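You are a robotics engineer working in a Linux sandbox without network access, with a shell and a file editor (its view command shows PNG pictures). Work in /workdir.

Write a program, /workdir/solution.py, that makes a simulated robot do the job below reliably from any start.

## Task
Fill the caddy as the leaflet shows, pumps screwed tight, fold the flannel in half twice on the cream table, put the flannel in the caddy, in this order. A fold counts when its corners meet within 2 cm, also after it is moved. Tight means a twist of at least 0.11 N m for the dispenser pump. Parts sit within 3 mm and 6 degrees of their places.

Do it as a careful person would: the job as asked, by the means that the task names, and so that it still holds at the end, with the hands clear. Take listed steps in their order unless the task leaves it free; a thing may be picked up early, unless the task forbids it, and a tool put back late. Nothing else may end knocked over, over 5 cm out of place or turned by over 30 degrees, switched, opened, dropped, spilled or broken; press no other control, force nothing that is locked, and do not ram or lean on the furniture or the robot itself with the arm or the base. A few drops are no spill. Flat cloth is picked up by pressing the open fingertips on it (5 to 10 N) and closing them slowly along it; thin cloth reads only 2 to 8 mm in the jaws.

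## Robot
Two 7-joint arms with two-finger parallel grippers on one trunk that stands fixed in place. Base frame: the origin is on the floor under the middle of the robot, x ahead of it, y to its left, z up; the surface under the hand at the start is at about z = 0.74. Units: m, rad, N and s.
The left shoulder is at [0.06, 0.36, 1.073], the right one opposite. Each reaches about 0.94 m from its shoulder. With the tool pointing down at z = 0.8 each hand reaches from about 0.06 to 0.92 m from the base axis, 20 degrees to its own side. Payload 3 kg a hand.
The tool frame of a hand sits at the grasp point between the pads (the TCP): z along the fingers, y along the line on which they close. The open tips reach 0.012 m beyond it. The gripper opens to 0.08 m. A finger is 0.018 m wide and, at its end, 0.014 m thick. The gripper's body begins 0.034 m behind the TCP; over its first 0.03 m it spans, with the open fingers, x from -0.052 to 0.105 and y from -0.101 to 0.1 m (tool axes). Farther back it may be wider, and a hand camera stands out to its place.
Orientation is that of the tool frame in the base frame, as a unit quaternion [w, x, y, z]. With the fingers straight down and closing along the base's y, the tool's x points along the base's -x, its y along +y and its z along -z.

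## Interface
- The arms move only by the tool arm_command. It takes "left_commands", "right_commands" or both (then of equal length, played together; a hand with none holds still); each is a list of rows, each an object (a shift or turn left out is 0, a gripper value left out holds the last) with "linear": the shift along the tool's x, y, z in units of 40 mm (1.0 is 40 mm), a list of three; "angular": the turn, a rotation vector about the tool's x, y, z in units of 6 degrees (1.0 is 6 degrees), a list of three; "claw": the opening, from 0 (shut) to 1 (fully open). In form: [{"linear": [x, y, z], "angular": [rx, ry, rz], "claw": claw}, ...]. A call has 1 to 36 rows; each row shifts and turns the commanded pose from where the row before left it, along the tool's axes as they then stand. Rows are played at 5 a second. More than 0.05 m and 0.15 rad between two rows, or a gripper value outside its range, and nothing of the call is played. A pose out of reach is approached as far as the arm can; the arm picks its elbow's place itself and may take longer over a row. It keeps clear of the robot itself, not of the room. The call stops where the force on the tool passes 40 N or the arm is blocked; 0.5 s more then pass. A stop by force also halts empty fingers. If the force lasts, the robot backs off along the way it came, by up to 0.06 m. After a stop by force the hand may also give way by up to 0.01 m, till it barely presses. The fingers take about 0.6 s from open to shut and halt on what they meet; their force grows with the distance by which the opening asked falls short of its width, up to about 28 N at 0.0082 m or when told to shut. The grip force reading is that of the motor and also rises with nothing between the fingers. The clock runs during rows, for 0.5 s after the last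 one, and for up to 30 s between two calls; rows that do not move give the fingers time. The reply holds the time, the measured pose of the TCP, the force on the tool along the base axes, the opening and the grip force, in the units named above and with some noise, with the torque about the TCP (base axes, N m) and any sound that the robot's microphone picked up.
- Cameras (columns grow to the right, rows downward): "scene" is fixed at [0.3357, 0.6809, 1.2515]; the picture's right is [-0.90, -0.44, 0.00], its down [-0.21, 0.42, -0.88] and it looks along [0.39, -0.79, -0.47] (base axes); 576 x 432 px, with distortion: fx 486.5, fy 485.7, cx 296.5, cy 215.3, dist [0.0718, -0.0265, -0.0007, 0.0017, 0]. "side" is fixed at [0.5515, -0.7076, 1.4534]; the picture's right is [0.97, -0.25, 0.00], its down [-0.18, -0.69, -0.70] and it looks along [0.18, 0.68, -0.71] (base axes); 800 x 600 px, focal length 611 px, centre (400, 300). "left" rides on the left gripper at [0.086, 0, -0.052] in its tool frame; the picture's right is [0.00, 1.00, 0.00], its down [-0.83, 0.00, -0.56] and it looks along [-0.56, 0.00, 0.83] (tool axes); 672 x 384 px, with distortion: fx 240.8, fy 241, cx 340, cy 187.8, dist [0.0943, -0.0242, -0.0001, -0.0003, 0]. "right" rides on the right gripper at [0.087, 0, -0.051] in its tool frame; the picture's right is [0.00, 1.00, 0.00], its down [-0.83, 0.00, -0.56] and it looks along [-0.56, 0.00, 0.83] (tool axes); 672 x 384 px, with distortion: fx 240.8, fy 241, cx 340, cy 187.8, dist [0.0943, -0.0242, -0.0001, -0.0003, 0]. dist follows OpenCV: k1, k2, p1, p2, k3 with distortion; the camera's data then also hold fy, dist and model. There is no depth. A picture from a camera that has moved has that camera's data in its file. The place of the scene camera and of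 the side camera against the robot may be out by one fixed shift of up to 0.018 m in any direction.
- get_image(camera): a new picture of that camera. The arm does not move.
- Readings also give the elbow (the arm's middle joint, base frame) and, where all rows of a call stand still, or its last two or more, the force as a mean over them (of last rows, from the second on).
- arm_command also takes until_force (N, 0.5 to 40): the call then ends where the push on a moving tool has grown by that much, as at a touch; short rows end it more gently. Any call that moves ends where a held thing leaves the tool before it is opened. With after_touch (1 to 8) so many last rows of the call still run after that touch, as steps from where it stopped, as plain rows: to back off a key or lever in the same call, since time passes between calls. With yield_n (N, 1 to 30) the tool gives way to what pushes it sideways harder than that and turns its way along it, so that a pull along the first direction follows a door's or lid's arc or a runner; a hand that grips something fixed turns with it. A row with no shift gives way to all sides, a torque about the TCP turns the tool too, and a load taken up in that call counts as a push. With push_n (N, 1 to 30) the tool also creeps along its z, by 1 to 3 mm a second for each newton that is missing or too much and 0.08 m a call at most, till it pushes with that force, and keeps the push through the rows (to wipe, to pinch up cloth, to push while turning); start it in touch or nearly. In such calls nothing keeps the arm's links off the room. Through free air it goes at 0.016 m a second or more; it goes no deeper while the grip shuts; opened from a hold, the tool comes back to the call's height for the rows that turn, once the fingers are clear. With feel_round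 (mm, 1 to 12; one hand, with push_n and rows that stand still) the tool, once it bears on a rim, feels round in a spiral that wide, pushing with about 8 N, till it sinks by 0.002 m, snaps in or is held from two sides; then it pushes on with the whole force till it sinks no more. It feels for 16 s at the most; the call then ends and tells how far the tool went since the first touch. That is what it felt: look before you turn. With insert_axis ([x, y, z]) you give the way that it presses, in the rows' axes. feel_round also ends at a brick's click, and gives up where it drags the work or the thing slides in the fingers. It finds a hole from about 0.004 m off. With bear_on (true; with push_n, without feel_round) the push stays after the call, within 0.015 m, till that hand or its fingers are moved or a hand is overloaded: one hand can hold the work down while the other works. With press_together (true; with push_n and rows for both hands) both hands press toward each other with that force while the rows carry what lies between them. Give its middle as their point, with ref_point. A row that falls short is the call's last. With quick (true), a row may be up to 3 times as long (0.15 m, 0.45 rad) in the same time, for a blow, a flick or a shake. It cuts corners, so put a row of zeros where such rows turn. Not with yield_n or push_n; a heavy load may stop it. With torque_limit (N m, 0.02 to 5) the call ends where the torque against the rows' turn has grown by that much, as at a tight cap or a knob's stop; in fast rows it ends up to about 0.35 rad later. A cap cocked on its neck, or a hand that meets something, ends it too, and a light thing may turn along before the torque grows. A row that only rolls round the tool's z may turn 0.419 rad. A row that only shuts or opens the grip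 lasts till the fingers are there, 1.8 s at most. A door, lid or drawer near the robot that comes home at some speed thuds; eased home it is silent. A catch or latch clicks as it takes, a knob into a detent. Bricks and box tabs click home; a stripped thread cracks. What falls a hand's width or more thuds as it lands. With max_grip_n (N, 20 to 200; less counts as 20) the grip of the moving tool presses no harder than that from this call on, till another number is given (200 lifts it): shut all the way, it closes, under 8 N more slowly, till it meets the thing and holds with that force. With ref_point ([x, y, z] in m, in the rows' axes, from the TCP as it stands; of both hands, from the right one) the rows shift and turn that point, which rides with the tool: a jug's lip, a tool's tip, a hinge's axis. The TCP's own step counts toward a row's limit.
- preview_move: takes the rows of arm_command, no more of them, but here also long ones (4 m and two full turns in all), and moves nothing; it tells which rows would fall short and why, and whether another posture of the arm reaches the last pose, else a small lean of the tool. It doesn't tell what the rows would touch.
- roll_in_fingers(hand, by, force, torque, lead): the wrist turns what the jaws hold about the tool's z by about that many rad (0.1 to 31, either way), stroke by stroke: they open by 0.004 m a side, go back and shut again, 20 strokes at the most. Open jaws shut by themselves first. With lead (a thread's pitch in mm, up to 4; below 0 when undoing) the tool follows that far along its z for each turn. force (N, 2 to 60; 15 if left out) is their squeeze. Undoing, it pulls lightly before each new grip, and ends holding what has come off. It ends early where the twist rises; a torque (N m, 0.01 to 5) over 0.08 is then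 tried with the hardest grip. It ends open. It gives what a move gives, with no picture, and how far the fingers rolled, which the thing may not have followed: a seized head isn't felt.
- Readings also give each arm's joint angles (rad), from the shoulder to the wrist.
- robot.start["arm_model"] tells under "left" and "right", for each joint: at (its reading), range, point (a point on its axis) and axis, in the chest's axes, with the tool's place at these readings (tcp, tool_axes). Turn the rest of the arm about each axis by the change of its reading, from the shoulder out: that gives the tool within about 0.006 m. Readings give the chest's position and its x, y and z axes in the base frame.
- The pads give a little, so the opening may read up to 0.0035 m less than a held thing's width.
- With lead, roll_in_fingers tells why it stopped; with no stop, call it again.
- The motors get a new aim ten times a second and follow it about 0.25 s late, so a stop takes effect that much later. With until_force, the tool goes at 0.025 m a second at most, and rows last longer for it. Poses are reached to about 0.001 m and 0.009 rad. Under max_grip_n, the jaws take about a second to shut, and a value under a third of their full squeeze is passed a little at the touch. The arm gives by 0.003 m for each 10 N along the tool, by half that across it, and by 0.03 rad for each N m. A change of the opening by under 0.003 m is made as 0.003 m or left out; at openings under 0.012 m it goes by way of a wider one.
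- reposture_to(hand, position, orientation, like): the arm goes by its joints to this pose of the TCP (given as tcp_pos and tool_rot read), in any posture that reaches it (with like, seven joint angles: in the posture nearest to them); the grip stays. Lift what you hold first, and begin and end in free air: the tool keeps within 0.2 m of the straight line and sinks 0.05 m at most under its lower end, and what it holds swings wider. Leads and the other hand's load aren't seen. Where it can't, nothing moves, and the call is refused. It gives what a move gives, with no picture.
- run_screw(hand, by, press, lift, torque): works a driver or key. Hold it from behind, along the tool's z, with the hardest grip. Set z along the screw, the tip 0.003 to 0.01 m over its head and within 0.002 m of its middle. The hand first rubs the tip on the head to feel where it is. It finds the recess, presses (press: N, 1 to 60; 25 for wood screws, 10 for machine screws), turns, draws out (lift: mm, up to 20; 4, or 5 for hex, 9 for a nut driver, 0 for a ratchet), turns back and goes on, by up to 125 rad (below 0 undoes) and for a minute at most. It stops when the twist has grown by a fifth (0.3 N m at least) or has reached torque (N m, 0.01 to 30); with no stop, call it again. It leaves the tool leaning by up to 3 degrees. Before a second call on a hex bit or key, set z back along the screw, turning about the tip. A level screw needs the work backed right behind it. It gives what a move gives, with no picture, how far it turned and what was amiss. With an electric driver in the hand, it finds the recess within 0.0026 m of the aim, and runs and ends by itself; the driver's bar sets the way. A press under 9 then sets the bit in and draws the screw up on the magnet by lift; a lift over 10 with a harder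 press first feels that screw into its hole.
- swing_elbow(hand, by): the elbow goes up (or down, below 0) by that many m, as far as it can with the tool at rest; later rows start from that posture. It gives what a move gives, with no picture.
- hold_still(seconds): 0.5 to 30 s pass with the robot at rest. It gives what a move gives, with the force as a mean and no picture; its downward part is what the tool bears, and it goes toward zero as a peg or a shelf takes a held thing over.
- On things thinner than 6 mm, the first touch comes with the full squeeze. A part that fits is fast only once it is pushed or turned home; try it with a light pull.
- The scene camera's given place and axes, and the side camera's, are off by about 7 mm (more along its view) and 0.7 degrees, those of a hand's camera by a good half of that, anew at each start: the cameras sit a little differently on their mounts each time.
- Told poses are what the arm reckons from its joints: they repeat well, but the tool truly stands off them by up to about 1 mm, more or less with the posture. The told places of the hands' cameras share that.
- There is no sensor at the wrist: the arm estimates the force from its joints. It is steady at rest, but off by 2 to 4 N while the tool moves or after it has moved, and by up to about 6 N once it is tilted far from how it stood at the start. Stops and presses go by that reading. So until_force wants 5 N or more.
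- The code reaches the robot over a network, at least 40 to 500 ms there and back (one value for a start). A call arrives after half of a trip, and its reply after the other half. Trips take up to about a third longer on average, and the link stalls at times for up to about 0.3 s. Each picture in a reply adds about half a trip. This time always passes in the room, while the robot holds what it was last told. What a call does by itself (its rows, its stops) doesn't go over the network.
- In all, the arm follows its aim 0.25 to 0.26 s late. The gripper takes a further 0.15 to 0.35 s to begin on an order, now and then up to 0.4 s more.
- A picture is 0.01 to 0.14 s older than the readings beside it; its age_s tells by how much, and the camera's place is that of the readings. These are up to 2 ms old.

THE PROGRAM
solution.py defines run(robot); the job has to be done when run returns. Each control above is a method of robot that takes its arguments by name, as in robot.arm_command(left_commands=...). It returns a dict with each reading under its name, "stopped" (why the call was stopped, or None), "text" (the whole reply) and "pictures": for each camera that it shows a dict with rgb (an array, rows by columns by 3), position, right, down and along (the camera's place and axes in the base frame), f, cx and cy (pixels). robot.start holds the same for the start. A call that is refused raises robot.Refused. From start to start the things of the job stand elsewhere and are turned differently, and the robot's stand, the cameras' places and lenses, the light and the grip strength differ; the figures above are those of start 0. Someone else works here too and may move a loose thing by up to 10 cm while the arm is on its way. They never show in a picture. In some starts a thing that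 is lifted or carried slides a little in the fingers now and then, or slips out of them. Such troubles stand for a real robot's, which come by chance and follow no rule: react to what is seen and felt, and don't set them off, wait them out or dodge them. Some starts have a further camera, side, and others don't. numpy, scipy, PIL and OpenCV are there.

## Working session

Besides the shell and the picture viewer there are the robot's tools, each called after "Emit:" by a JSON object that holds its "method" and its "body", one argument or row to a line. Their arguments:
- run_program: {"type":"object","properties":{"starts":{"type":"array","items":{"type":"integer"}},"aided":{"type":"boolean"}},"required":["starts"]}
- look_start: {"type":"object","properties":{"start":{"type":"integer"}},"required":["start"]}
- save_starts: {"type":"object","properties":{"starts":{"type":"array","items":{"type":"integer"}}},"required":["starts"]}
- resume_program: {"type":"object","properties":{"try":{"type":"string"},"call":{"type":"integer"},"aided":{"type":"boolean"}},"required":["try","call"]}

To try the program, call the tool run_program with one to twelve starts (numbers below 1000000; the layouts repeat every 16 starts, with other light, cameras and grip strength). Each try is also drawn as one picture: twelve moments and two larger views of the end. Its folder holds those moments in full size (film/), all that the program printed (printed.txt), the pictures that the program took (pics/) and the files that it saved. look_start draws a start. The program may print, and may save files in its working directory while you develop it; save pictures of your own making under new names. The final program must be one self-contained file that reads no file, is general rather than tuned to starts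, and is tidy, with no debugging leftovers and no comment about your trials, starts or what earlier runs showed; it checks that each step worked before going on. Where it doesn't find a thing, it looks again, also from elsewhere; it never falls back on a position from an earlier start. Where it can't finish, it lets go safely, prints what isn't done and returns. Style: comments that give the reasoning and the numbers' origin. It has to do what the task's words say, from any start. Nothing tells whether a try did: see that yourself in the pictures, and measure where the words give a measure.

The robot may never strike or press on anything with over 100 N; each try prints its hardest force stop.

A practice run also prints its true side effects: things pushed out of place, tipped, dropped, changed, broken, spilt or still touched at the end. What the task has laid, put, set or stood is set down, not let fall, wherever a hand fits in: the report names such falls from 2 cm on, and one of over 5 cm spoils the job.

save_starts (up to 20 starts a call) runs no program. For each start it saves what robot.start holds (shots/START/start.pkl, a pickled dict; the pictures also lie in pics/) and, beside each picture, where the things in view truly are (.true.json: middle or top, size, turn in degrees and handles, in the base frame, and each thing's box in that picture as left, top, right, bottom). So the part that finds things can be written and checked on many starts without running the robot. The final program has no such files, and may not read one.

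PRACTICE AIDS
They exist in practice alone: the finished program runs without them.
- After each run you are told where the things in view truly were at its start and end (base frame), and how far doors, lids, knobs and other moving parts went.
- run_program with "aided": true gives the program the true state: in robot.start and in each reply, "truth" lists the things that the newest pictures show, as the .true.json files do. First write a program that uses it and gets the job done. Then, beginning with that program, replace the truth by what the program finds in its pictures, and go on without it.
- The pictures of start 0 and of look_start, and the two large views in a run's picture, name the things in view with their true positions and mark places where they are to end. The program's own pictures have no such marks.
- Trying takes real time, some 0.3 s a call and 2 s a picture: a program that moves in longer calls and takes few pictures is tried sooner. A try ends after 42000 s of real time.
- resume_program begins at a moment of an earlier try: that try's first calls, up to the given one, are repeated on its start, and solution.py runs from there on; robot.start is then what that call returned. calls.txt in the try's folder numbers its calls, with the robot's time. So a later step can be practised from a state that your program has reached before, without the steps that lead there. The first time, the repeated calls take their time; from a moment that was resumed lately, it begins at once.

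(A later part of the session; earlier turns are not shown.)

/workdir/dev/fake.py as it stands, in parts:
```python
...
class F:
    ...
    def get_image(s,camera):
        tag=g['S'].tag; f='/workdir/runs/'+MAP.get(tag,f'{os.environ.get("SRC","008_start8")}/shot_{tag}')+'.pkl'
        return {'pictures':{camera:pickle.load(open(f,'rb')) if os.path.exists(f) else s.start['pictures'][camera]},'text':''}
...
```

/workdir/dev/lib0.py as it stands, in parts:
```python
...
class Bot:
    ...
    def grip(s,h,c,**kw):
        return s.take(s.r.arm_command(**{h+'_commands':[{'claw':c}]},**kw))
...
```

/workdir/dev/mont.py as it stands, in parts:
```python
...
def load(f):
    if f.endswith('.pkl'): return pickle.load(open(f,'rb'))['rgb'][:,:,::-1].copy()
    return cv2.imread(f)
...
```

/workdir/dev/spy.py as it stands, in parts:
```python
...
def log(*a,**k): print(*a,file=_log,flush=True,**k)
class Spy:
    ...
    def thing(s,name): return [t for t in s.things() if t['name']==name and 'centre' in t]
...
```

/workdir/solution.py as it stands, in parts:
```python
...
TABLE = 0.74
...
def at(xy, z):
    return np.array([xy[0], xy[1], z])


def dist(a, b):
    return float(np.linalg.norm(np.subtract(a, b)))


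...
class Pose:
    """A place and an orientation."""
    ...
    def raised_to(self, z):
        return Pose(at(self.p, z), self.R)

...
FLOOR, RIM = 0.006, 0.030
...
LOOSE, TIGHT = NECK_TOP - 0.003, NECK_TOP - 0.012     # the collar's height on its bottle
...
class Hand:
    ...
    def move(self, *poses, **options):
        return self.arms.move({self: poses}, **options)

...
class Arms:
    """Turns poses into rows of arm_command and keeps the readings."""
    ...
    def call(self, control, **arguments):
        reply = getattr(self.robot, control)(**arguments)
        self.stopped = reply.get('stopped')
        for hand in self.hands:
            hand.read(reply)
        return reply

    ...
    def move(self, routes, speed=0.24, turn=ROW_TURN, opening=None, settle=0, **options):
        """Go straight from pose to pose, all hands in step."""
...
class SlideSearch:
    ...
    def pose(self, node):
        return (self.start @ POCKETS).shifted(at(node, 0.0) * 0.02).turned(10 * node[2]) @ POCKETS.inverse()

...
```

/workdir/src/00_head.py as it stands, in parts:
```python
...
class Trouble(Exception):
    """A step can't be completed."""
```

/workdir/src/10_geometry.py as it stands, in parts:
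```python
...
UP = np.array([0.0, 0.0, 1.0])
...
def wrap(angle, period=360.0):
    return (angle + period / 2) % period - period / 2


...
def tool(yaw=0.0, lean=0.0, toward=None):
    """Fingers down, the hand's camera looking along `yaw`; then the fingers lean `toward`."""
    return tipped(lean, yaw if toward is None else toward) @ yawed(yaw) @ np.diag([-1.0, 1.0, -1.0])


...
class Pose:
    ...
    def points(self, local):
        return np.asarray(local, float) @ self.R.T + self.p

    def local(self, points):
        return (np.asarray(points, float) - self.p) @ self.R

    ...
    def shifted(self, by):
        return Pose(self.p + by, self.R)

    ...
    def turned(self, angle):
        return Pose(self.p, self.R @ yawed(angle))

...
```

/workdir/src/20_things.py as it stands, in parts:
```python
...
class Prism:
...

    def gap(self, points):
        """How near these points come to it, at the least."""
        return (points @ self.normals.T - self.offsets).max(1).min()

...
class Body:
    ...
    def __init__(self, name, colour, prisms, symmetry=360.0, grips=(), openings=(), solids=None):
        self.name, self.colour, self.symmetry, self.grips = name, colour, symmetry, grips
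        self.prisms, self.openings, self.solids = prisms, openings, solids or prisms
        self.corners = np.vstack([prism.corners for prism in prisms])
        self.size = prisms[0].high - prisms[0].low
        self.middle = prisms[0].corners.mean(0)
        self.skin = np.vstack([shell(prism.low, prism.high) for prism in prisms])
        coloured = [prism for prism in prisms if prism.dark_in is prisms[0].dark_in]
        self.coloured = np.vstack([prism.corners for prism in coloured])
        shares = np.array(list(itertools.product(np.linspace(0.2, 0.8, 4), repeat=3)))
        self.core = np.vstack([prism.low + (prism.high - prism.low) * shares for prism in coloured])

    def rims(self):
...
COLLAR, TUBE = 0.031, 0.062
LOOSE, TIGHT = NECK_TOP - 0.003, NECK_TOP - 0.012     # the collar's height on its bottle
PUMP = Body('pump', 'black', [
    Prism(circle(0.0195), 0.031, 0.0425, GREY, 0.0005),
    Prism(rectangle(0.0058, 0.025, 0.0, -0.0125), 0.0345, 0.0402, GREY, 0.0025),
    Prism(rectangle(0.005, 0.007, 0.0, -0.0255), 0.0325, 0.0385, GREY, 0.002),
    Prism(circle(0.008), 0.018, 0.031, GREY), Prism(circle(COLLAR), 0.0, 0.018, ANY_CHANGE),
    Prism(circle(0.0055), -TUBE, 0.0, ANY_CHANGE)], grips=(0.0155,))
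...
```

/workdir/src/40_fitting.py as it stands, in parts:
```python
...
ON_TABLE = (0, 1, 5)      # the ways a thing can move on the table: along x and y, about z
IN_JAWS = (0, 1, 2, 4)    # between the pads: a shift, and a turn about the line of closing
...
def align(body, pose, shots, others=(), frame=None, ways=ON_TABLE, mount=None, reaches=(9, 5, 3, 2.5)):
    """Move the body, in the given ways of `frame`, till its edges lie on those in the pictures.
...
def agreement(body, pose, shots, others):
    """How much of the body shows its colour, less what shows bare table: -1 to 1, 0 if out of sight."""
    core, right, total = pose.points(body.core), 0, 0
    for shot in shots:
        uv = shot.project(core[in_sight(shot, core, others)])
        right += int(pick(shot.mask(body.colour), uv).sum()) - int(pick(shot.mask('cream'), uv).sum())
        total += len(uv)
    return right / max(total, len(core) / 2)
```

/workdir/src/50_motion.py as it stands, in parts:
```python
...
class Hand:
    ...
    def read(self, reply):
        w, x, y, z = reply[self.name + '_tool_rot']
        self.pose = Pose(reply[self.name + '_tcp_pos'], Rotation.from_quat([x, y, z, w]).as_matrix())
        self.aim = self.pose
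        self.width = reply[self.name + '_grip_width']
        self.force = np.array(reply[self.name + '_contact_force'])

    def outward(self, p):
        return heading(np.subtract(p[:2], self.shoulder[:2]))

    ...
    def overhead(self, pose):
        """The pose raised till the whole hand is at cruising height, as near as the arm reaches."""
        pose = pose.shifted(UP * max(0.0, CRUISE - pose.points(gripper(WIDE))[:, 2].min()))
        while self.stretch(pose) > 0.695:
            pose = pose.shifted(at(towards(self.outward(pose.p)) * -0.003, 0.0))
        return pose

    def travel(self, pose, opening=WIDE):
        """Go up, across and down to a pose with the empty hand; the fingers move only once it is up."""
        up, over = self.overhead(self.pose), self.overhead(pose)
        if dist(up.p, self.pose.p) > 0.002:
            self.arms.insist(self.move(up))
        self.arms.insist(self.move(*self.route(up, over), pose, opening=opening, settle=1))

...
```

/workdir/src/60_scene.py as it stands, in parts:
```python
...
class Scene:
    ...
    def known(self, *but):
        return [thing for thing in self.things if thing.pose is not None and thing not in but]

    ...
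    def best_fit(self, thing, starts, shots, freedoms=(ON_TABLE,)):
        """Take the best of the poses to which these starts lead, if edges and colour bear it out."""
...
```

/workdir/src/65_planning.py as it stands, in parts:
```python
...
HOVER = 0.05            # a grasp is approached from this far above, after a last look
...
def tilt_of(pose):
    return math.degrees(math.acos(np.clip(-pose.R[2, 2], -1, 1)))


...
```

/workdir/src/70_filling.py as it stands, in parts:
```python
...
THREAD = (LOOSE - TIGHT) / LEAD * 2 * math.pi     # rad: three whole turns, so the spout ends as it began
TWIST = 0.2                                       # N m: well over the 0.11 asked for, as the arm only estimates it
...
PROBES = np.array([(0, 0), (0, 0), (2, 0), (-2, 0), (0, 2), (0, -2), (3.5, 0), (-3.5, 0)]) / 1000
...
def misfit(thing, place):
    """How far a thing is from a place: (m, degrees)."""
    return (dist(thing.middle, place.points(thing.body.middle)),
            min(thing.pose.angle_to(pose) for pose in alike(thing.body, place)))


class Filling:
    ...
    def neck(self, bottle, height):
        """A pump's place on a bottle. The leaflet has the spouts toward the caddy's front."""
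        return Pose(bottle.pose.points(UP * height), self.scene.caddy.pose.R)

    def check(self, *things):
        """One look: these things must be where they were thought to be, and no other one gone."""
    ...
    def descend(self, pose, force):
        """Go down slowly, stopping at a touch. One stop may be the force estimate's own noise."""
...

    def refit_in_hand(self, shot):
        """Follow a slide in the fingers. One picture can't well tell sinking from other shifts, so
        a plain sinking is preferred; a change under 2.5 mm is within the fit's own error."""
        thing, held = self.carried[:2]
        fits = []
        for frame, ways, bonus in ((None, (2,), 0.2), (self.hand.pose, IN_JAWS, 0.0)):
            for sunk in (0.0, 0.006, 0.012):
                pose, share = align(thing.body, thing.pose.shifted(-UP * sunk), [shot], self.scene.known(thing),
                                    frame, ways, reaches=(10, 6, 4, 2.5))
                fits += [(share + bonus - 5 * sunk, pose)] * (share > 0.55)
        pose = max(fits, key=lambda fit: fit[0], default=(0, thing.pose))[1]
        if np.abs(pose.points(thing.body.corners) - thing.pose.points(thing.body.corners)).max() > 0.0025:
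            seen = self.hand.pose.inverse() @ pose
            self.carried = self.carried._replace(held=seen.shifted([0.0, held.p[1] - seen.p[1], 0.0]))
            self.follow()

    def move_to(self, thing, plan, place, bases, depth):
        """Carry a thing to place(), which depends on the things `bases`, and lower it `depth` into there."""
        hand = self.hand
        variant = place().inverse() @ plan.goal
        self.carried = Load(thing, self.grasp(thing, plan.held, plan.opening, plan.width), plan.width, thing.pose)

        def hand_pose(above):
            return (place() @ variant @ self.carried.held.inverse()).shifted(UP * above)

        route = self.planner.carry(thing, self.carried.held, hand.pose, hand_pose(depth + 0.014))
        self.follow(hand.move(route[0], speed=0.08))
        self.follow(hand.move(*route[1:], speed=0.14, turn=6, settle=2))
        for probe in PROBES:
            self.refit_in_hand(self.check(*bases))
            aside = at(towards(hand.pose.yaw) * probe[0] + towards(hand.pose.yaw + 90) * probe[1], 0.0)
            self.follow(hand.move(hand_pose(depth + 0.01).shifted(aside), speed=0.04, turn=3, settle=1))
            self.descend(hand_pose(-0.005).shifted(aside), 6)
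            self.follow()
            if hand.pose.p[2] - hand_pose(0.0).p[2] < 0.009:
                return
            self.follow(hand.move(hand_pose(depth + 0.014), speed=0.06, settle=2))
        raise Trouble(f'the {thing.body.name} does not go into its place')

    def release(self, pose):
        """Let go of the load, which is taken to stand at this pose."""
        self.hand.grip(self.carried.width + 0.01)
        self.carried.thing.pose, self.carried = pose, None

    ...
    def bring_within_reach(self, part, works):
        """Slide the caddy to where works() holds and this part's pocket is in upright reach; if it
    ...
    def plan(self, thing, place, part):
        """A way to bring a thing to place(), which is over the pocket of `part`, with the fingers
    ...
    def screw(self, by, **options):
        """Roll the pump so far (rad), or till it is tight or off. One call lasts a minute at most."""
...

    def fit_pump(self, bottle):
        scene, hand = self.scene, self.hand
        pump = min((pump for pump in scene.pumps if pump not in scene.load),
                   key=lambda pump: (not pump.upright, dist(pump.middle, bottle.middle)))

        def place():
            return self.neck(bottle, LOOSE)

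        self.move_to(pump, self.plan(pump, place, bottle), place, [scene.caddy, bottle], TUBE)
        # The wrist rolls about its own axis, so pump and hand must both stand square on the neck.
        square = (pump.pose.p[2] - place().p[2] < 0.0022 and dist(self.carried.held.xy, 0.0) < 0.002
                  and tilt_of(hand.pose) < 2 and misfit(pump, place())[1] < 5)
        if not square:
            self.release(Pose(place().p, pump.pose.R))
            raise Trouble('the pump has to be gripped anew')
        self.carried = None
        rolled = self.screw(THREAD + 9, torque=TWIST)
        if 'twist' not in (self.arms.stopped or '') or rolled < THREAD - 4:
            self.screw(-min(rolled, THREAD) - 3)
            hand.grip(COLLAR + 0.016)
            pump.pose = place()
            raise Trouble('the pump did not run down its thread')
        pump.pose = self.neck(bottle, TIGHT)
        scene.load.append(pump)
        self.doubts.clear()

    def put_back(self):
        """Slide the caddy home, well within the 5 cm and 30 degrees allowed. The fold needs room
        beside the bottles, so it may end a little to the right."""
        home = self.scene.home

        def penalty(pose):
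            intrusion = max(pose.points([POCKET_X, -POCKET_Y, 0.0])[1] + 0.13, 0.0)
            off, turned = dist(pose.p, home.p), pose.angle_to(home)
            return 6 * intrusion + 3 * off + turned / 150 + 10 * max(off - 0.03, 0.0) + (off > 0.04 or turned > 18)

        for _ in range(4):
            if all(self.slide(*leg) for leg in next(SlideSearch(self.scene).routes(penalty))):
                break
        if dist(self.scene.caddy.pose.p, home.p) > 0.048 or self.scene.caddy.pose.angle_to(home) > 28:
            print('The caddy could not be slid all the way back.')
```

```bash
cd /workdir && grep -v ' shot ' runs/014_start12/log.txt | cut -c1-250 | tail -32; grep -E 'roll' runs/014_start12/rows.txt runs/013_start*/rows.txt | cut -c1-300; sed -n 1,60p dev/r2.py
```

```text
#12 t=324.5 fingers rolled: 2.601 strokes: 2
5 324.5 [0.6716, -0.2008, 0.8575] [-1.9, -0.3, 0.0] [0.01, -0.28, -0.1] 0.0474 [0.649, 0.578, -0.415, 1.901, 0.333, 0.721, 1.929] [0.679, -0.197, 0.826] 120.0 0 2.601 2 None
#14 t=350.2 fingers rolled: 2.601 strokes: 3
6 350.2 [0.6718, -0.2002, 0.856] [-0.1, -0.2, 0.4] [0.05, -0.27, -0.19] 0.0474 [0.536, 0.56, -0.297, 1.897, 0.23, 0.714, 1.456] [0.669, -0.207, 0.824] -29.0 0 2.601 3 None
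#16 t=367.9 fingers rolled: 2.601 strokes: 2
7 367.9 [0.6716, -0.2005, 0.8546] [-1.3, -0.5, -0.1] [0.19, -0.17, -0.14] 0.047 [0.6, 0.576, -0.367, 1.89, 0.298, 0.73, 1.904] [0.672, -0.194, 0.823] -178.0 0 2.601 2 None
#18 t=393.9 fingers rolled: 2.129 strokes: 3 stopped: the twist at the wrist rose to the torque asked for
8 393.9 [0.6722, -0.2005, 0.8536] [-0.7, -1.0, 0.6] [-0.03, -0.07, -0.21] 0.0464 [0.274, 0.545, -0.019, 1.895, -0.002, 0.705, 0.269] [0.678, -0.205, 0.822] 57.0 0 2.129 3 the twist at the wrist rose to the torque asked for
time: 393.9
left_tcp_pos: [0.5004, 0.36, 1.0302]
left_tool_rot: [-0.001, 0.0, 1.0, 0.0]
left_contact_force: [0.4, -1.0, 2.2]
left_mean force: [0.35, -0.99, 2.16]
left_moment: [0.03, 0.18, -0.16]
left_grip_width: 0.08
left_gripper_force: 0.0
left_joint angles: [0.045, -0.271, -0.044, 2.478, -0.016, 0.934, 0.012]
left_elbow: [0.0549, 0.364, 1.4]
right_tcp_pos: [0.6722, -0.2005, 0.8536]
right_tool_rot: [0.0, 0.005, 1.0, -0.005]
right_contact_force: [-0.7, -1.0, 0.6]
right_mean force: [-0.58, -0.94, 0.53]
right_moment: [-0.03, -0.07, -0.21]
right_grip_width: 0.0464
right_gripper_force: 0.0
right_joint angles: [0.274, 0.545, -0.019, 1.895, -0.002, 0.705, 0.269]
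right_elbow: [0.286, -0.2979, 1.3011]
chest position: [-0.0001, 0.0001, 1.0729]
chest axes: [[1.0, 0.0, 0.0], [0.0, 1.0, 0.0], [0.0, 0.0, 1.0]]
fingers rolled: 2.129
strokes: 3
stopped: the twist at the wrist rose to the torque asked for
runs/014_start12/rows.txt:#2 t=228.7 roll r0 p=[0.669, -0.2011, 0.8595] F=[-1.1, -0.7, 0.4] w=0.0477 g=0.0 j=[0.4, 0.531, -0.152, 1.909, 0.117, 0.71, 0.648] fingers rolled: 2.601 strokes: 3
runs/014_start12/rows.txt:#4 t=247.1 roll r0 p=[0.6708, -0.2007, 0.8611] F=[-1.7, -0.6, -0.4] w=0.0474 g=0.0 j=[0.468, 0.536, -0.223, 1.906, 0.168, 0.714, 1.105] fingers rolled: 2.601 strokes: 3
runs/014_start12/rows.txt:#6 t=264.8 roll r0 p=[0.6718, -0.1994, 0.861] F=[-1.9, -0.1, 0.1] w=0.0474 g=0.0 j=[0.532, 0.552, -0.291, 1.894, 0.229, 0.731, 1.557] fingers rolled: 2.601 strokes: 2
runs/014_start12/rows.txt:#8 t=281.7 roll r0 p=[0.6719, -0.1987, 0.8604] F=[-1.3, -0.8, 0.8] w=0.0474 g=0.1 j=[0.595, 0.569, -0.363, 1.881, 0.295, 0.75, 2.007] fingers rolled: 2.601 strokes: 2
runs/014_start12/rows.txt:#10 t=307.4 roll r0 p=[0.6723, -0.2002, 0.8587] F=[-1.0, -0.1, 0.6] w=0.0474 g=0.0 j=[0.494, 0.55, -0.251, 1.897, 0.206, 0.716, 1.518] fingers rolled: 2.601 strokes: 3
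runs/014_start12/rows.txt:#12 t=324.5 roll r0 p=[0.6716, -0.2008, 0.8575] F=[-1.9, -0.3, 0.0] w=0.0474 g=0.1 j=[0.649, 0.578, -0.415, 1.901, 0.333, 0.721, 1.929] fingers rolled: 2.601 strokes: 2
runs/014_start12/rows.txt:#14 t=350.2 roll r0 p=[0.6718, -0.2002, 0.856] F=[-0.1, -0.2, 0.4] w=0.0474 g=0.0 j=[0.536, 0.56, -0.297, 1.897, 0.23, 0.714, 1.456] fingers rolled: 2.601 strokes: 3
runs/014_start12/rows.txt:#16 t=367.9 roll r0 p=[0.6716, -0.2005, 0.8546] F=[-1.3, -0.5, -0.1] w=0.047 g=0.1 j=[0.6, 0.576, -0.367, 1.89, 0.298, 0.73, 1.904] fingers rolled: 2.601 strokes: 2
runs/014_start12/rows.txt:#18 t=393.9 roll r0 p=[0.6722, -0.2005, 0.8536] F=[-0.7, -1.0, 0.6] w=0.0464 g=0.0 j=[0.274, 0.545, -0.019, 1.895, -0.002, 0.705, 0.269] fingers rolled: 2.129 strokes: 3 stopped: the twist at the wrist rose to the torque asked for
runs/013_start12/rows.txt:#93 t=187.7 roll r0 p=[0.7909, -0.1293, 0.8555] F=[-1.6, -0.6, -0.4] w=0.048 g=0.2 j=[0.274, 0.963, 0.051, 1.138, -0.058, 1.045, 1.22] fingers rolled: 3.002 strokes: 3
runs/013_start12/rows.txt:#107 t=278.3 roll r0 p=[0.6717, -0.1976, 0.8574] F=[-1.2, -0.5, 0.2] w=0.0474 g=0.1 j=[0.738, 0.602, -0.508, 1.895, 0.417, 0.735, 2.072] fingers rolled: 17.802 strokes: 7
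runs/013_start3/rows.txt:#83 t=171.4 roll r0 p=[0.7478, -0.0516, 0.8559] F=[-1.2, 0.4, 1.0] w=0.0474 g=0.0 j=[0.534, 0.927, -0.169, 1.21, 0.161, 1.04, 0.716] fingers rolled: 3.002 strokes: 3
runs/013_start3/rows.txt:#97 t=258.5 roll r0 p=[0.6306, -0.1216, 0.848] F=[-1.6, 0.6, 0.8] w=0.0474 g=0.1 j=[0.81, 0.571, -0.433, 1.944, 0.367, 0.703, 2.07] fingers rolled: 18.85 strokes: 7
def show(tag,r):
    S.get_image(camera='right'); p=min(S.thing('dispenser pump'),key=lambda t:dist(t['centre'][:2],r['right_tcp_pos'][:2]))
    log(tag,r['time'],r['right_tcp_pos'],r['right_contact_force'],r['right_moment'],r['right_grip_width'],r['right_joint angles'],p['centre'],p['yaw'],p['tilt'],r.get('fingers rolled'),r.get('strokes'),r.get('stopped'))
def run(robot):
    global S
    S=Spy(robot); show('start',robot.start)
    for k in range(9):
        r=S.roll_in_fingers(hand='right',by=2.6 if k<8 else 12,force=15,torque=0.2,lead=3); show(k,r)
        if r.get('stopped'): log(r['text']); break
```

```bash
cd /workdir && grep -v ' shot ' runs/014_start12/log.txt | grep -E '^(start|[0-9]) ' | awk -F'] ' '{print $1"]", $5"]", $6}' | cut -c1-250; grep -v ' shot ' runs/013_start12/log.txt | tail -32 | cut -c1-200; cat runs/014_start12/printed.txt | head; cat runs/014_start12/calls.txt | head -3; grep -E '^#(9[89]|10[0-9]) ' runs/013_start12/rows.txt | cut -c1-200
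```

```text
start 210.9 [0.6695, -0.2006, 0.8596] [0.664, -0.205, 0.834] -57.0 1 None None stopped in row 17 (right hand): the force on the tool changed by as much as was asked; the commanded pose now lies on the row's line, as far along as the tool got
0 228.7 [0.669, -0.2011, 0.8595] [0.674, -0.194, 0.833] 160.0 10 2.601 3 None
1 247.1 [0.6708, -0.2007, 0.8611] [0.673, -0.207, 0.831] -3.0 0 2.601 3 None
2 264.8 [0.6718, -0.1994, 0.861] [0.671, -0.194, 0.829] -153.0 0 2.601 2 None
3 281.7 [0.6719, -0.1987, 0.8604] [0.681, -0.204, 0.828] 58.0 0 2.601 2 None
4 307.4 [0.6723, -0.2002, 0.8587] [0.664, -0.2, 0.827] -91.0 0 2.601 3 None
5 324.5 [0.6716, -0.2008, 0.8575] [0.679, -0.197, 0.826] 120.0 0 2.601 2 None
6 350.2 [0.6718, -0.2002, 0.856] [0.669, -0.207, 0.824] -29.0 0 2.601 3 None
7 367.9 [0.6716, -0.2005, 0.8546] [0.672, -0.194, 0.823] -178.0 0 2.601 2 None
8 393.9 [0.6722, -0.2005, 0.8536] [0.678, -0.205, 0.822] 57.0 0 2.129 3 the twist at the wrist rose to the torque asked for
  fit True [0.95] a1.00 caddy e=0.1,-0.5,0.0 y0.2 tilt 0/0.0
slid grip [-0.01  -0.095  0.024] 0 0 now [ 0.7821 -0.2465] -59 route [(array([ 0.7823, -0.2455]), -58)]
plan pump 0 ('cost 49 w 0.032 op 0.056 pick', array([ 0.6947, -0.4677,  0.8305]), 8, 0, 'put', -16)
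  fit True [0.81] a0.94 pump e=-0.2,-0.1,0.5 y-1.2 tilt 0/0.0
descend True dz 0.0 w 0.0557 [-0.8 -0.4  1.4] #86 t=157
  fit True [0.93] a1.00 caddy e=-0.3,0.2,0.0 y0.2 tilt 0/0.0
  fit True [0.95] a0.72 hand lotion e=0.3,-0.3,0.0 y0.8 tilt 0/0.0
  jaws q0.89 pump e=-1.1,-0.1,1.2 y-1.9 tilt 0/1.3 | was pump e=-0.6,0.7,-0.2 y-1.9 tilt 0/0.5
  jaws q0.78 pump e=1.9,-0.2,-1.7 y-1.9 tilt 0/0.5 | was pump e=-0.6,0.7,-6.2 y-1.9 tilt 0/0.5
#92 t=170.4 stopped in row 17 (right hand): the force on the tool changed by as much as was asked; the commanded pose now lies on the row's line, as far along as the tool got
descend False dz 4.7 w 0.0304 [-0.7 -2.1  1.2] #92 t=170
#93 t=187.7 fingers rolled: 3.002 strokes: 3
screw 3.002 None [ 0.7909 -0.1293  0.8555]
pump end pump e=-10.7,-9.0,0.1 y170.2 tilt 0/0.0 hand lotion e=0.3,-0.3,0.0 y1.8 tilt 0/0.0
DONE pump 191.1
plan pump 0 ('cost 50 w 0.032 op 0.056 pick', array([ 0.7203, -0.5219,  0.8305]), 14, 0, 'put', -13)
  fit True [0.85] a0.96 pump e=-0.0,-0.5,0.5 y-1.4 tilt 0/0.0
descend True dz 0.7 w 0.056 [-1.2 -0.6  1.1] #100 t=198
  fit True [0.81] a1.00 caddy e=-0.2,-0.8,0.0 y0.3 tilt 0/0.0
  fit True [0.95] a0.86 hand wash e=0.8,-0.4,0.0 y-0.2 tilt 0/0.0
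  jaws q0.74 pump e=4.2,-0.6,-3.2 y-2.0 tilt 1/0.2 | was pump e=0.3,0.3,0.1 y-2.0 tilt 1/0.3
  jaws q0.72 pump e=4.2,-0.6,-3.2 y-2.0 tilt 1/0.2 | was pump e=0.3,0.3,-5.9 y-2.0 tilt 1/0.3
#106 t=210.9 stopped in row 17 (right hand): the force on the tool changed by as much as was asked; the commanded pose now lies on the row's line, as far along as the tool got
descend False dz 4.4 w 0.0304 [-0.8 -0.5 -0.2] #106 t=211
#107 t=278.3 fingers rolled: 17.802 strokes: 7
screw 17.802 None [ 0.6717 -0.1976  0.8574]
pump end pump e=-7.1,-0.0,-2.0 y-71.7 tilt 0/0.0 hand wash e=0.8,-3.4,0.0 y1.8 tilt 0/0.0
DONE pump 281.7
  fit True [0.87] a1.00 caddy e=1.2,-1.4,0.0 y-0.4 tilt 0/0.0
descend True dz 0.4 w 0.024 [-0.5 -0.9  0.5] #114 t=294
  fit True [0.96] a1.00 caddy e=0.4,-0.6,0.0 y-0.2 tilt 0/0.0
slid grip [-0.01  -0.095  0.024] 0 0 now [ 0.8424 -0.2476] -117 route [(array([ 0.8416, -0.2499]), -118)]
1 1.9 s arm_command
2 5.5 s arm_command
3 5.7 s get_image
#98 t=194.2 arm_ r11 p=[0.7212, -0.5219, 0.8805] F=[-0.8, -1.0, -0.6] w=0.056 g=0.1 j=[-0.333, 0.627, 0.108, 1.674, -0.089, 0.848, -0.202] 
#100 t=197.7 arm_ r12 p=[0.7205, -0.5215, 0.8312] F=[-1.2, -0.6, 1.1] w=0.056 g=0.2 j=[-0.311, 0.709, 0.08, 1.676, -0.068, 0.761, -0.091] 
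#101 t=199.4 arm_ r1 p=[0.7204, -0.5215, 0.8313] F=[-1.2, -0.7, 1.2] w=0.0304 g=42.7 j=[-0.311, 0.707, 0.08, 1.676, -0.068, 0.761, -0.091] 
#102 t=201.6 arm_ r7 p=[0.7202, -0.521, 0.9332] F=[-0.9, -0.1, -1.5] w=0.0304 g=42.7 j=[-0.314, 0.543, 0.087, 1.665, -0.051, 0.937, -0.099] 
#103 t=205.2 arm_ r15 p=[0.6742, -0.2, 0.9329] F=[-0.7, -1.0, 0.1] w=0.0304 g=43.4 j=[0.028, 0.424, 0.248, 1.873, -0.14, 0.859, 0.328] 
#105 t=206.8 arm_ r2 p=[0.6702, -0.2006, 0.9321] F=[-0.3, -0.9, 0.2] w=0.0304 g=42.8 j=[0.026, 0.414, 0.248, 1.892, -0.138, 0.848, 0.328] 
#106 t=210.9 arm_ r17 p=[0.6693, -0.2004, 0.86] F=[-0.8, -0.5, -0.2] w=0.0304 g=43.2 j=[0.045, 0.534, 0.222, 1.915, -0.175, 0.702, 0.344] stopped in row 17 (right hand): the force on the tool changed 
#107 t=278.3 roll r0 p=[0.6717, -0.1976, 0.8574] F=[-1.2, -0.5, 0.2] w=0.0474 g=0.1 j=[0.738, 0.602, -0.508, 1.895, 0.417, 0.735, 2.072] fingers rolled: 17.802 strokes: 7
#108 t=279.6 arm_ r1 p=[0.6716, -0.1977, 0.8573] F=[-1.2, -0.5, 0.2] w=0.08 g=0.1 j=[0.738, 0.602, -0.508, 1.895, 0.417, 0.735, 2.072] 
#109 t=280.4 arm_ r1 p=[0.6717, -0.1983, 0.9025] F=[0.1, -0.7, -0.2] w=0.08 g=0.1 j=[0.829, 0.541, -0.62, 1.892, 0.415, 0.822, 2.073] 
```

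```bash
cd /workdir && cat > dev/e11.py <<'E'
def truth(tag):
    S.get_image(camera='right'); h=S.last['right_tcp_pos']
    p=min(S.thing('dispenser pump'),key=lambda t:dist(t['centre'][:2],h[:2])); b=S.thing('hand lotion bottle')[0]; c=S.thing('caddy')[0]
    log(tag,'t',S.last['time'],'hand',h,'F',S.last['right_contact_force'],'pump',p['centre'],p['yaw'],p['tilt'],'bottle',b['centre'],b['yaw'],b.get('tilt'),'caddy',c['centre'],c['yaw'])
    return np.array(b['centre'])
def run(robot):
    global S
    S=Spy(robot); st=dict(robot.start)
    if 'arm_model' not in st:
        st['arm_model']={h:{'point':[[0,0,0],[0.06,s*0.36,0]]} for h,s in(('left',1),('right',-1))}; S.start=st
    A=Arms(S); R=A.right
    b=truth('start'); R0=R.pose.R; z0=TABLE+FLOOR+LOOSE+0.0155
    for off in [(0,0),(1,0),(-1,0),(2,0),(-2,0),(0,2),(0,-2),(3.5,0),(0,3.5),(-3.5,0),(0,-3.5),(3,3),(0,0)]:
        xy=b[:2]+np.array(off)/1000
        R.move(Pose(at(xy,max(R.pose.p[2],z0+0.012)),R0),speed=0.04,settle=1)
        R.move(Pose(at(xy,z0+0.012),R0),speed=0.06,settle=1)
        R.move(Pose(at(xy,z0-0.005),R0),speed=0.025,settle=1,until_force=6)
        log('OFF',off,'dz %.1f'%(1000*(R.pose.p[2]-z0)),(R.pose.p[:2]-b[:2])*1000)
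        if R.pose.p[2]-z0>0.0012 or off==(0,0):
            t=S.last['time']
            rep=A.call('arm_command',right_commands=[{}],push_n=8,feel_round=5)
            log('  FELT dz %.1f'%(1000*(R.pose.p[2]-z0)),(R.pose.p[:2]-b[:2])*1000,'dt %.1f'%(S.last['time']-t),R.force,[x for x in rep['text'].split('\n') if not x.startswith(('left_','right_','chest','time','truth'))])
        b=truth('  after')
        R.move(R.pose.raised_to(z0+0.012),speed=0.04,settle=1)
E
cat src/[0-9]*.py dev/spy.py dev/e11.py > solution.py
```

```text
(no output)
```

Emit:
{"method": "resume_program", "body": {
  "try": "015_start101",
  "call": 88,
  "aided": true
}}

```text
start 101: the program ran to its end; ended at 294 s after 69 calls; force stops 0; side effects: basin wash pump is still touched; picture: runs/016_start101/film.png
truly, at the start (base frame, m): caddy middle [0.816, -0.211, 0.755], turned -87.0 degrees; hand wash bottle middle [0.613, -0.192, 0.789], turned -92.0 degrees; hand lotion bottle middle [0.647, -0.305, 0.789], turned -75.0 degrees; soap bar middle [0.597, -0.13, 0.771], turned 3.0 degrees; dispenser pump middle [0.677, -0.401, 0.805], turned -122.0 degrees; dispenser pump middle [0.645, -0.451, 0.805], turned -122.0 degrees; flannel middle [0.765, 0.273, 0.761], its own corners [[0.864, 0.296, 0.744], [0.808, 0.173, 0.743], [0.818, 0.22, 0.769], [0.692, 0.39, 0.743]], 31% lying open; cream table top [0.915, -0.02, 0.74], turned -90.0 degrees; caddy top [0.818, -0.242, 0.746], turned -87.0 degrees; pump holder middle [0.667, -0.43, 0.777], turned -122.0 degrees
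truly, at the end (base frame, m): caddy middle [0.683, -0.134, 0.755], turned -96.0 degrees; hand wash bottle middle [0.624, -0.033, 0.795], turned -96.0 degrees; hand lotion bottle middle [0.76, -0.046, 0.805], turned -4.0 degrees; soap bar middle [0.693, -0.04, 0.777], turned 84.0 degrees; dispenser pump middle [0.753, -0.047, 0.841], turned -85.0 degrees; dispenser pump middle [0.645, -0.451, 0.805], turned -122.0 degrees; flannel middle [0.765, 0.273, 0.761], its own corners [[0.864, 0.296, 0.744], [0.808, 0.173, 0.743], [0.818, 0.22, 0.769], [0.692, 0.39, 0.743]], 31% lying open; cream table top [0.915, -0.02, 0.74], turned -90.0 degrees; caddy top [0.68, -0.165, 0.746], turned -96.0 degrees; leaflet middle [1.112, -0.256, 0.873], turned -93.0 degrees; pump holder middle [0.667, -0.43, 0.777], turned -122.0 degrees
```

```bash
cd /workdir; grep -v ' shot ' runs/016_start101/log.txt | grep -v '^#' | cut -c1-330
```

```text
start t 173.6 hand [0.7567, -0.0421, 0.9342] F [-0.3, 0.4, 0.2] pump [0.749, -0.041, 0.909] -96.0 0 bottle [0.756, -0.042, 0.795] -9.0 0 caddy [0.675, -0.128, 0.755] -98.0
OFF (0, 0) dz -0.1 [0.9 0.1]
  FELT dz -1.1 [4.9 1.3] dt 17.2 [-3.2  0.5  9.2] ["right joints allow a turn about the tool's z of: [2.094, -4.014]", 'the right tool went since the first touch: [0.0041, 0.0012, -0.0011]']
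  after t 195.6 hand [0.7609, -0.0407, 0.8554] F [-3.2, 0.5, 9.2] pump [0.753, -0.04, 0.832] -91.0 2 bottle [0.759, -0.04, 0.796] -7.0 2 caddy [0.677, -0.126, 0.755] -98.0
OFF (1, 0) dz -0.9 [ 1.5 -0.2]
  after t 200.6 hand [0.7605, -0.0402, 0.8556] F [-1.9, -1.3, 4.9] pump [0.752, -0.04, 0.832] -91.0 2 bottle [0.758, -0.04, 0.796] -7.0 2 caddy [0.677, -0.127, 0.755] -98.0
OFF (-1, 0) dz -1.5 [-0.8 -0.1]
  after t 205.7 hand [0.7572, -0.0401, 0.855] F [-0.5, -0.6, -0.4] pump [0.749, -0.04, 0.831] -91.0 0 bottle [0.757, -0.04, 0.795] -7.0 0 caddy [0.677, -0.127, 0.755] -98.0
OFF (2, 0) dz -1.2 [ 2.1 -0.1]
  after t 210.9 hand [0.7591, -0.0401, 0.8553] F [0.0, 1.1, -1.2] pump [0.751, -0.04, 0.832] -91.0 1 bottle [0.758, -0.04, 0.795] -7.0 1 caddy [0.677, -0.127, 0.755] -98.0
OFF (-2, 0) dz -1.7 [-1.4  0.1]
  after t 216.2 hand [0.7566, -0.0399, 0.8548] F [-0.8, -0.9, -1.3] pump [0.749, -0.04, 0.831] -90.0 0 bottle [0.756, -0.04, 0.795] -7.0 0 caddy [0.677, -0.126, 0.755] -98.0
OFF (0, 2) dz 1.4 [0.4 2.2]
  FELT dz -2.0 [-5.   0.1] dt 17.3 [ 1.6 -5.4  8.6] ["right joints allow a turn about the tool's z of: [2.094, -4.014]", 'the right tool went since the first touch: [-0.0057, -0.0022, -0.0035]']
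  after t 238.5 hand [0.751, -0.0399, 0.8545] F [1.6, -5.4, 8.6] pump [0.744, -0.04, 0.832] -90.0 3 bottle [0.753, -0.04, 0.796] -6.0 3 caddy [0.677, -0.128, 0.755] -96.0
OFF (0, -2) dz 0.1 [ 0.2 -1.8]
  after t 245.3 hand [0.7532, -0.0418, 0.8566] F [-1.3, 1.6, 1.1] pump [0.747, -0.042, 0.834] -87.0 2 bottle [0.756, -0.039, 0.795] -6.0 0 caddy [0.678, -0.128, 0.755] -96.0
OFF (3.5, 0) dz 0.2 [ 3.7 -0.1]
  after t 250.5 hand [0.7597, -0.0391, 0.8567] F [-0.4, -0.2, 0.4] pump [0.753, -0.039, 0.834] -86.0 1 bottle [0.757, -0.039, 0.795] -6.0 1 caddy [0.678, -0.128, 0.755] -96.0
OFF (0, 3.5) dz 0.6 [-0.5  4. ]
  after t 255.5 hand [0.7565, -0.035, 0.8571] F [0.1, 0.6, 0.1] pump [0.749, -0.035, 0.835] -86.0 1 bottle [0.756, -0.039, 0.795] -6.0 0 caddy [0.678, -0.128, 0.755] -96.0
OFF (-3.5, 0) dz 0.2 [-3.5 -0.7]
  after t 260.4 hand [0.7525, -0.0397, 0.8567] F [-0.5, 0.7, 1.3] pump [0.745, -0.04, 0.834] -86.0 1 bottle [0.756, -0.039, 0.795] -6.0 0 caddy [0.678, -0.128, 0.755] -96.0
OFF (0, -3.5) dz -2.6 [-0.7 -2.8]
  after t 265.5 hand [0.7553, -0.0418, 0.8539] F [0.2, 1.0, 3.9] pump [0.748, -0.042, 0.831] -86.0 1 bottle [0.756, -0.041, 0.795] -6.0 1 caddy [0.678, -0.128, 0.755] -96.0
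OFF (3, 3) dz -2.2 [3.4 2.9]
  after t 270.6 hand [0.7594, -0.0381, 0.8543] F [-1.2, -1.6, -0.6] pump [0.751, -0.039, 0.832] -86.0 2 bottle [0.758, -0.039, 0.796] -6.0 2 caddy [0.679, -0.128, 0.755] -96.0
OFF (0, 0) dz -2.2 [-0.1 -0.3]
  FELT dz -2.8 [ 3.7 -4.6] dt 16.8 [2.9 5.4 5.4] ["right joints allow a turn about the tool's z of: [2.094, -4.014]", 'the right tool went since the first touch: [0.0036, -0.0044, -0.0006]']
  after t 292.4 hand [0.7617, -0.0436, 0.8537] F [2.9, 5.4, 5.4] pump [0.754, -0.044, 0.831] -84.0 0 bottle [0.761, -0.043, 0.795] -4.0 0 caddy [0.685, -0.132, 0.755] -95.0
```

```bash
cd /workdir && cp -r src src_016 && python3 - <<'E'
import re
def sub(f,a,b):
    s=open(f).read(); assert s.count(a)==1,(f,a,s.count(a)); open(f,'w').write(s.replace(a,b))
sub('src/20_things.py','''        shares = np.array(list(itertools.product(np.linspace(0.2, 0.8, 4), repeat=3)))
        self.core = np.vstack([prism.low + (prism.high - prism.low) * shares for prism in coloured])
''','''        self.core = np.vstack([prism.core() for prism in coloured])
        self.telling = 32 * len(coloured)     # so many points of the core have to be in sight
''')
sub('src/20_things.py','''    def gap(self, points):
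        """How near these points come to it, at the least."""''','''    def core(self):
        """Points inside it, well off its faces."""
        size = self.high - self.low
        inset = np.minimum(0.2 * size, 0.012)
        steps = [np.linspace(a, b, max(4, round(length / 0.025)))
                 for a, b, length in zip(self.low + inset, self.high - inset, size)]
        return np.array(list(itertools.product(*steps)))

    def gap(self, points):
        """How near these points come to it, at the least."""''')
sub('src/40_fitting.py','max(total, len(core) / 2)','max(total, body.telling)')
sub('src/70_filling.py','''    def refit_in_hand(self, shot):
        """Follow a slide in the fingers. One picture can't well tell sinking from other shifts, so
        a plain sinking is preferred; a change under 2.5 mm is within the fit's own error."""
        thing, held = self.carried[:2]
        fits = []
        for frame, ways, bonus in ((None, (2,), 0.2), (self.hand.pose, IN_JAWS, 0.0)):
            for sunk in (0.0, 0.006, 0.012):
                pose, share = align(thing.body, thing.pose.shifted(-UP * sunk), [shot], self.scene.known(thing),
                                    frame, ways, reaches=(10, 6, 4, 2.5))
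                fits += [(share + bonus - 5 * sunk, pose)] * (share > 0.55)
''','''    def refit_in_hand(self, shot, any_way):
        """Follow a slide in the fingers. One picture can't well tell sinking from other shifts, so
        only sinking is looked for unless `any_way`; under 2.5 mm is within the fit's own error."""
        thing, held = self.carried[:2]
        fits = []
        for frame, ways, bonus in [(None, (2,), 0.2)] + [(self.hand.pose, IN_JAWS, 0.0)] * any_way:
            for sunk in (0.0, 0.006, 0.012):
                pose, share = align(thing.body, thing.pose.shifted(-UP * sunk), [shot], self.scene.known(thing),
                                    frame, ways, reaches=(10, 6, 4, 2.5))
                fits += [(share + bonus - 5 * sunk, pose)] * (share > 0.45)
''')
sub('src/70_filling.py','''        for probe in PROBES:
            self.refit_in_hand(self.check(*bases))
''','''        for count, probe in enumerate(PROBES):
            self.refit_in_hand(self.check(*bases), any_way=count > 0)
''')
s=open('src/70_filling.py').read()
a=s.index('    def fit_pump(self, bottle):'); b=s.index('    def put_back(self):')
s=s[:a]+'''    def straddle(self, pump, bottle):
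        """Bring the open fingers round the collar of a pump that is on its bottle, square on the neck.
        It isn't lifted again, since its thread may have caught; the strokes centre it."""
        def pose():
            yaw = self.hand.outward(bottle.middle)
            return Pose(self.neck(bottle, LOOSE + PUMP.grips[0]).p, tool(yaw + wrap(pump.pose.yaw + 90 - yaw, 180)))

        for _ in range(2):
            if not self.hand.reaches(pose().shifted(UP * HOVER)):
                self.bring_within_reach(bottle, lambda: True)
        self.hand.travel(pose().shifted(UP * HOVER), COLLAR + 0.024)
        self.check(self.scene.caddy, bottle)
        if not self.descend(pose(), 8):
            self.doubts.update((self.scene.caddy, pump))
            raise Trouble('the hand met something on its way to the pump')

    def height_on(self, pump, bottle):
        """Lift the hand off a pump, and see how high that stands on its bottle."""
        pump.pose = self.neck(bottle, TIGHT)
        self.hand.travel(self.hand.overhead(self.hand.pose))
        self.doubts.add(pump)
        shot = self.check(self.scene.caddy, bottle)
        starts = [self.neck(bottle, height).turned(yaw) for height in (TIGHT, LOOSE) for yaw in range(0, 360, 30)]
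        if not self.scene.best_fit(pump, starts, [shot], (ON_TABLE,)):
            raise Trouble('the pump is not seen on its bottle')
        return pump

    def fit_pump(self, bottle):
        scene, hand = self.scene, self.hand
        pump = min((pump for pump in scene.pumps if pump not in scene.load),
                   key=lambda pump: (pump.pose.R[2, 2] < 0.9, dist(pump.middle, bottle.middle)))

        def place():
            return self.neck(bottle, LOOSE)

        if misfit(pump, place())[0] > 0.02:
            self.move_to(pump, self.plan(pump, place, bottle), place, [scene.caddy, bottle], TUBE)
            # The wrist rolls about its own axis, so it must stand square on the neck.
            if dist(hand.pose.p, place().points(UP * PUMP.grips[0])) > 0.0025 or tilt_of(hand.pose) > 2:
                self.release(Pose(place().p, pump.pose.R))
        if not self.carried:
            self.straddle(pump, bottle)
        self.carried = None
        rolled = self.screw(THREAD + 9, torque=TWIST)
        tight = 'twist' in (self.arms.stopped or '')
        down = self.seen_down(pump, bottle)
        if not tight:
            raise Trouble('the pump did not come tight')
        if not (down or down is None and rolled > THREAD - 4):
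            self.straddle(pump, bottle)
            self.screw(-THREAD - 3)
            hand.grip(COLLAR + 0.016)
            raise Trouble('the pump stuck on its thread')
        scene.load.append(pump)
        self.doubts.clear()

'''+s[b:]
a=s.index('    def height_on('); b=s.index('    def fit_pump(')
s=s[:a]+'''    def seen_down(self, pump, bottle):
        """Lift the hand and look whether the pump has run down its thread; None if that can't be told."""
        pump.pose = self.neck(bottle, TIGHT)
        self.hand.travel(self.hand.overhead(self.hand.pose))
        shot = self.check(self.scene.caddy, bottle)
        starts = [self.neck(bottle, height).turned(yaw) for height in (TIGHT, LOOSE) for yaw in range(0, 360, 30)]
        if not self.scene.best_fit(pump, starts, [shot], [(2, 5)]):
            return None
        return bottle.pose.local(pump.pose.p)[2] < (TIGHT + LOOSE) / 2

'''+s[b:]
open('src/70_filling.py','w').write(s)
E
grep -n "refit_in_hand\|fit_pump" dev/r3.py dev/sim.py dev/simfall.py dev/fake.py | cut -c1-220; cat /tmp/both.sh; cat dev/sim.py
```

```text
dev/r3.py:36:    spy_on(Filling,'refit_in_hand',lambda s,r,sh: log('  jaws',al.all,s.was,'->',err(s.carried.thing)),lambda s,sh:(al.all.clear(),setattr(s,'was',err(s.carried.thing))))
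dev/r3.py:41:    for n in('put_in','fit_pump','put_back','recover'): spy_on(Filling,n,lambda s,r,*a,n=n: log('DONE',n,*[x.body.name for x in a],now()))
dev/r3.py:42:    spy_on(Filling,'fit_pump',lambda s,r,b: (s.hand.travel(s.hand.overhead(s.hand.pose)),s.hand.look(),log('pump end',err(s.scene.load[-1]),err(b))))
dev/sim.py:43:Filling.refit_in_hand=lambda s,sh:None
dev/sim.py:70:            try: F.fit_pump(b)
dev/sim.py:71:            except Trouble as e: out.append('RE'); F.recover(); F.fit_pump(b)
#!/bin/bash
cd /workdir; f=${3:-dev/sim.py}
./py $f "range($1,$2,2)" > /tmp/s0.txt 2>&1 & ./py $f "range($1+1,$2,2)" > /tmp/s1.txt 2>&1; wait; sort -n /tmp/s0.txt /tmp/s1.txt
# kinematic stub with perfect perception, for the rigid steps: tests planning, reach and collisions
import sys,pickle,json,glob,time,os,io,contextlib
from off import *
import off; off.ROLL=19
def layout(k):
    if k<16:
        T={}
        for f in glob.glob(f'/workdir/shots/{k}/pics/*.true.json'):
            d=json.load(open(f)); d=d['things'] if isinstance(d,dict) else d
            T.update({t['name']:t for t in d if 'centre' in t})
        T.setdefault('pump holder',dict(centre=[0.65,-0.45],yaw=-100))
        return [Pose.standing(*T[n]['centre'][:2],T[n]['yaw']) for n in('caddy','soap bar','hand wash bottle','hand lotion bottle','pump holder')]
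    r=np.random.RandomState(k); U=r.uniform
    while True:
        P=[Pose.standing(U(.79,.855),U(-.35,-.17),U(-120,-60)),Pose.standing(U(.595,.73),U(-.23,0),U(-33,33)),Pose.standing(U(.595,.73),U(-.225,-.1),U(-122,-58)),Pose.standing(U(.6,.68),U(-.33,-.275),U(-122,-53)),Pose.standing(U(.6,.725),U(-.505,-.39),U(-122,-60))]
        W=[Thing(b,p) for b,p in zip((CADDY,SOAP,WASH,LOTION,HOLDER),P)]
        if all(max(a.gap(b.pose.points(b.body.skin)),b.gap(a.pose.points(a.body.skin)))>0.012 for a,b in itertools.combinations(W,2)): return P
class Stub:
    class Refused(Exception): pass
    def __init__(s,k):
        s.start=pickle.load(open(f'/workdir/shots/{k%16}/start.pkl','rb')); s.s={a:b for a,b in s.start.items() if a!='pictures'}; s.notes=[]; s.low=(1,None)
    def arm_command(s,**kw):
        for h in('left','right'):
            rows=kw.get(h+'_commands')
            if not rows: continue
            q=s.s[h+'_tool_rot']; R=Rotation.from_quat(list(q[1:])+[q[0]]).as_matrix(); p=np.array(s.s[h+'_tcp_pos']); hand=getattr(s.A,h)
            for r in rows:
                l=np.array(r['linear'])*.04; a=np.radians(np.array(r['angular'])*6); assert np.linalg.norm(l)<=.05 and np.linalg.norm(a)<=.15
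                p=p+R@l; R=R@rotation(a); P=Pose(p,R)
                if 'claw' in r: s.s[h+'_grip_width']=r['claw']*.08 if r['claw']>0 else s.w
                if hand.stretch(P)>0.70 or not -116<hand.twist(P)*(1 if h=='right' else -1)<175: s.notes.append(('FAR',p.round(3),round(hand.stretch(P),3),round(hand.twist(P))))
                if h=='right' and s.sc.caddy.pose is not None and not s.sliding:
                    ro=s.sc.room(P.points(gripper(round(s.s[h+'_grip_width'],3))),*([s.F.carried[0]] if s.F.carried else s.skip))
                    if ro<s.low[0]: s.low=(ro,p.round(3))
            q=Rotation.from_matrix(R).as_quat(); s.s[h+'_tool_rot']=[q[3],*q[:3]]; s.s[h+'_tcp_pos']=p; n=len(rows)
        s.s['time']+=n*.2+.8
        return dict(s.s)
    def roll_in_fingers(s,**k): s.s['right_grip_width']=0.048; return {**s.s,'fingers rolled':18.8,'stopped':'the twist at the wrist rose'}
Hand.look=lambda s:None
Scene.confirm=lambda s,t,sh:True
Scene.missing=lambda s,sh:[]
Scene.locate=lambda s,t:None
Filling.refit_in_hand=lambda s,sh:None
def one(k,prep=None):
    st=Stub(k); A=st.A=Arms(st); sc=st.sc=Scene(A.right); F=st.F=Filling(A,sc); st.skip=[]; st.sliding=False; out=[]
    for t,p in zip(sc.things,layout(k)): t.pose=p
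    for t,x in zip(sc.pumps,(-0.03,0.03)): t.pose=sc.holder.pose@Pose.standing(x,0,0,0.075)
    sc.home=sc.caddy.pose; sc.heaps=[Thing(Body('f','pink',[Prism(rectangle(0.2,0.22),0,0.04)]),Pose.standing(0.77,0.28,0))]
    g=F.grasp
    def grasp(t,held,op,w):
        st.w=w; st.skip=[t]; r=g(t,held,op,w); st.sliding=t is sc.caddy; P=A.right.pose
        if not st.sliding: out.append('%s %d/%d'%(t.body.name[-4:],tilt_of(P),A.right.twist(P)))
        return r
    F.grasp=grasp; sl=F.slide
    sa=F.set_aside
    def aside(t):
        r=sa(t); out.append('ASIDE' if r else 'noaside'); return r
    F.set_aside=aside
    def slide(*goals):
        a=sc.caddy.pose; r=sl(*goals); st.sliding=False; st.skip=[]; b=sc.caddy.pose
        out.append('SLIDE(%d,%d,%d)'%(*((b.xy-a.xy)*1000),b.yaw-a.yaw))
        return r
    F.slide=slide; t0=time.time()
    if prep: prep(sc)
    try:
        F.put_in(sc.soap)
        first=os.environ.get('LF') and F.planner.transfer(sc.lotion,alike(LOTION,F.pocket(sc.lotion)),int(os.environ['LF']))
        for part in (sc.lotion,sc.wash) if first else (sc.wash,sc.lotion): F.put_in(part)
        for b in (sc.lotion,sc.wash):
            try: F.fit_pump(b)
            except Trouble as e: out.append('RE'); F.recover(); F.fit_pump(b)
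        F.put_back(); out.append('off %d,%d,%d'%(*((sc.caddy.pose.xy-sc.home.xy)*1000),sc.caddy.pose.yaw-sc.home.yaw))
    except Trouble as e: out.append('FAIL '+str(e))
    print(k,*out,'low %.1f'%(st.low[0]*1000),st.notes[:1],'t%d cpu%d'%(st.s['time'],time.time()-t0),flush=True)
if __name__=='__main__':
    for k in eval(sys.argv[1]): one(k)
```

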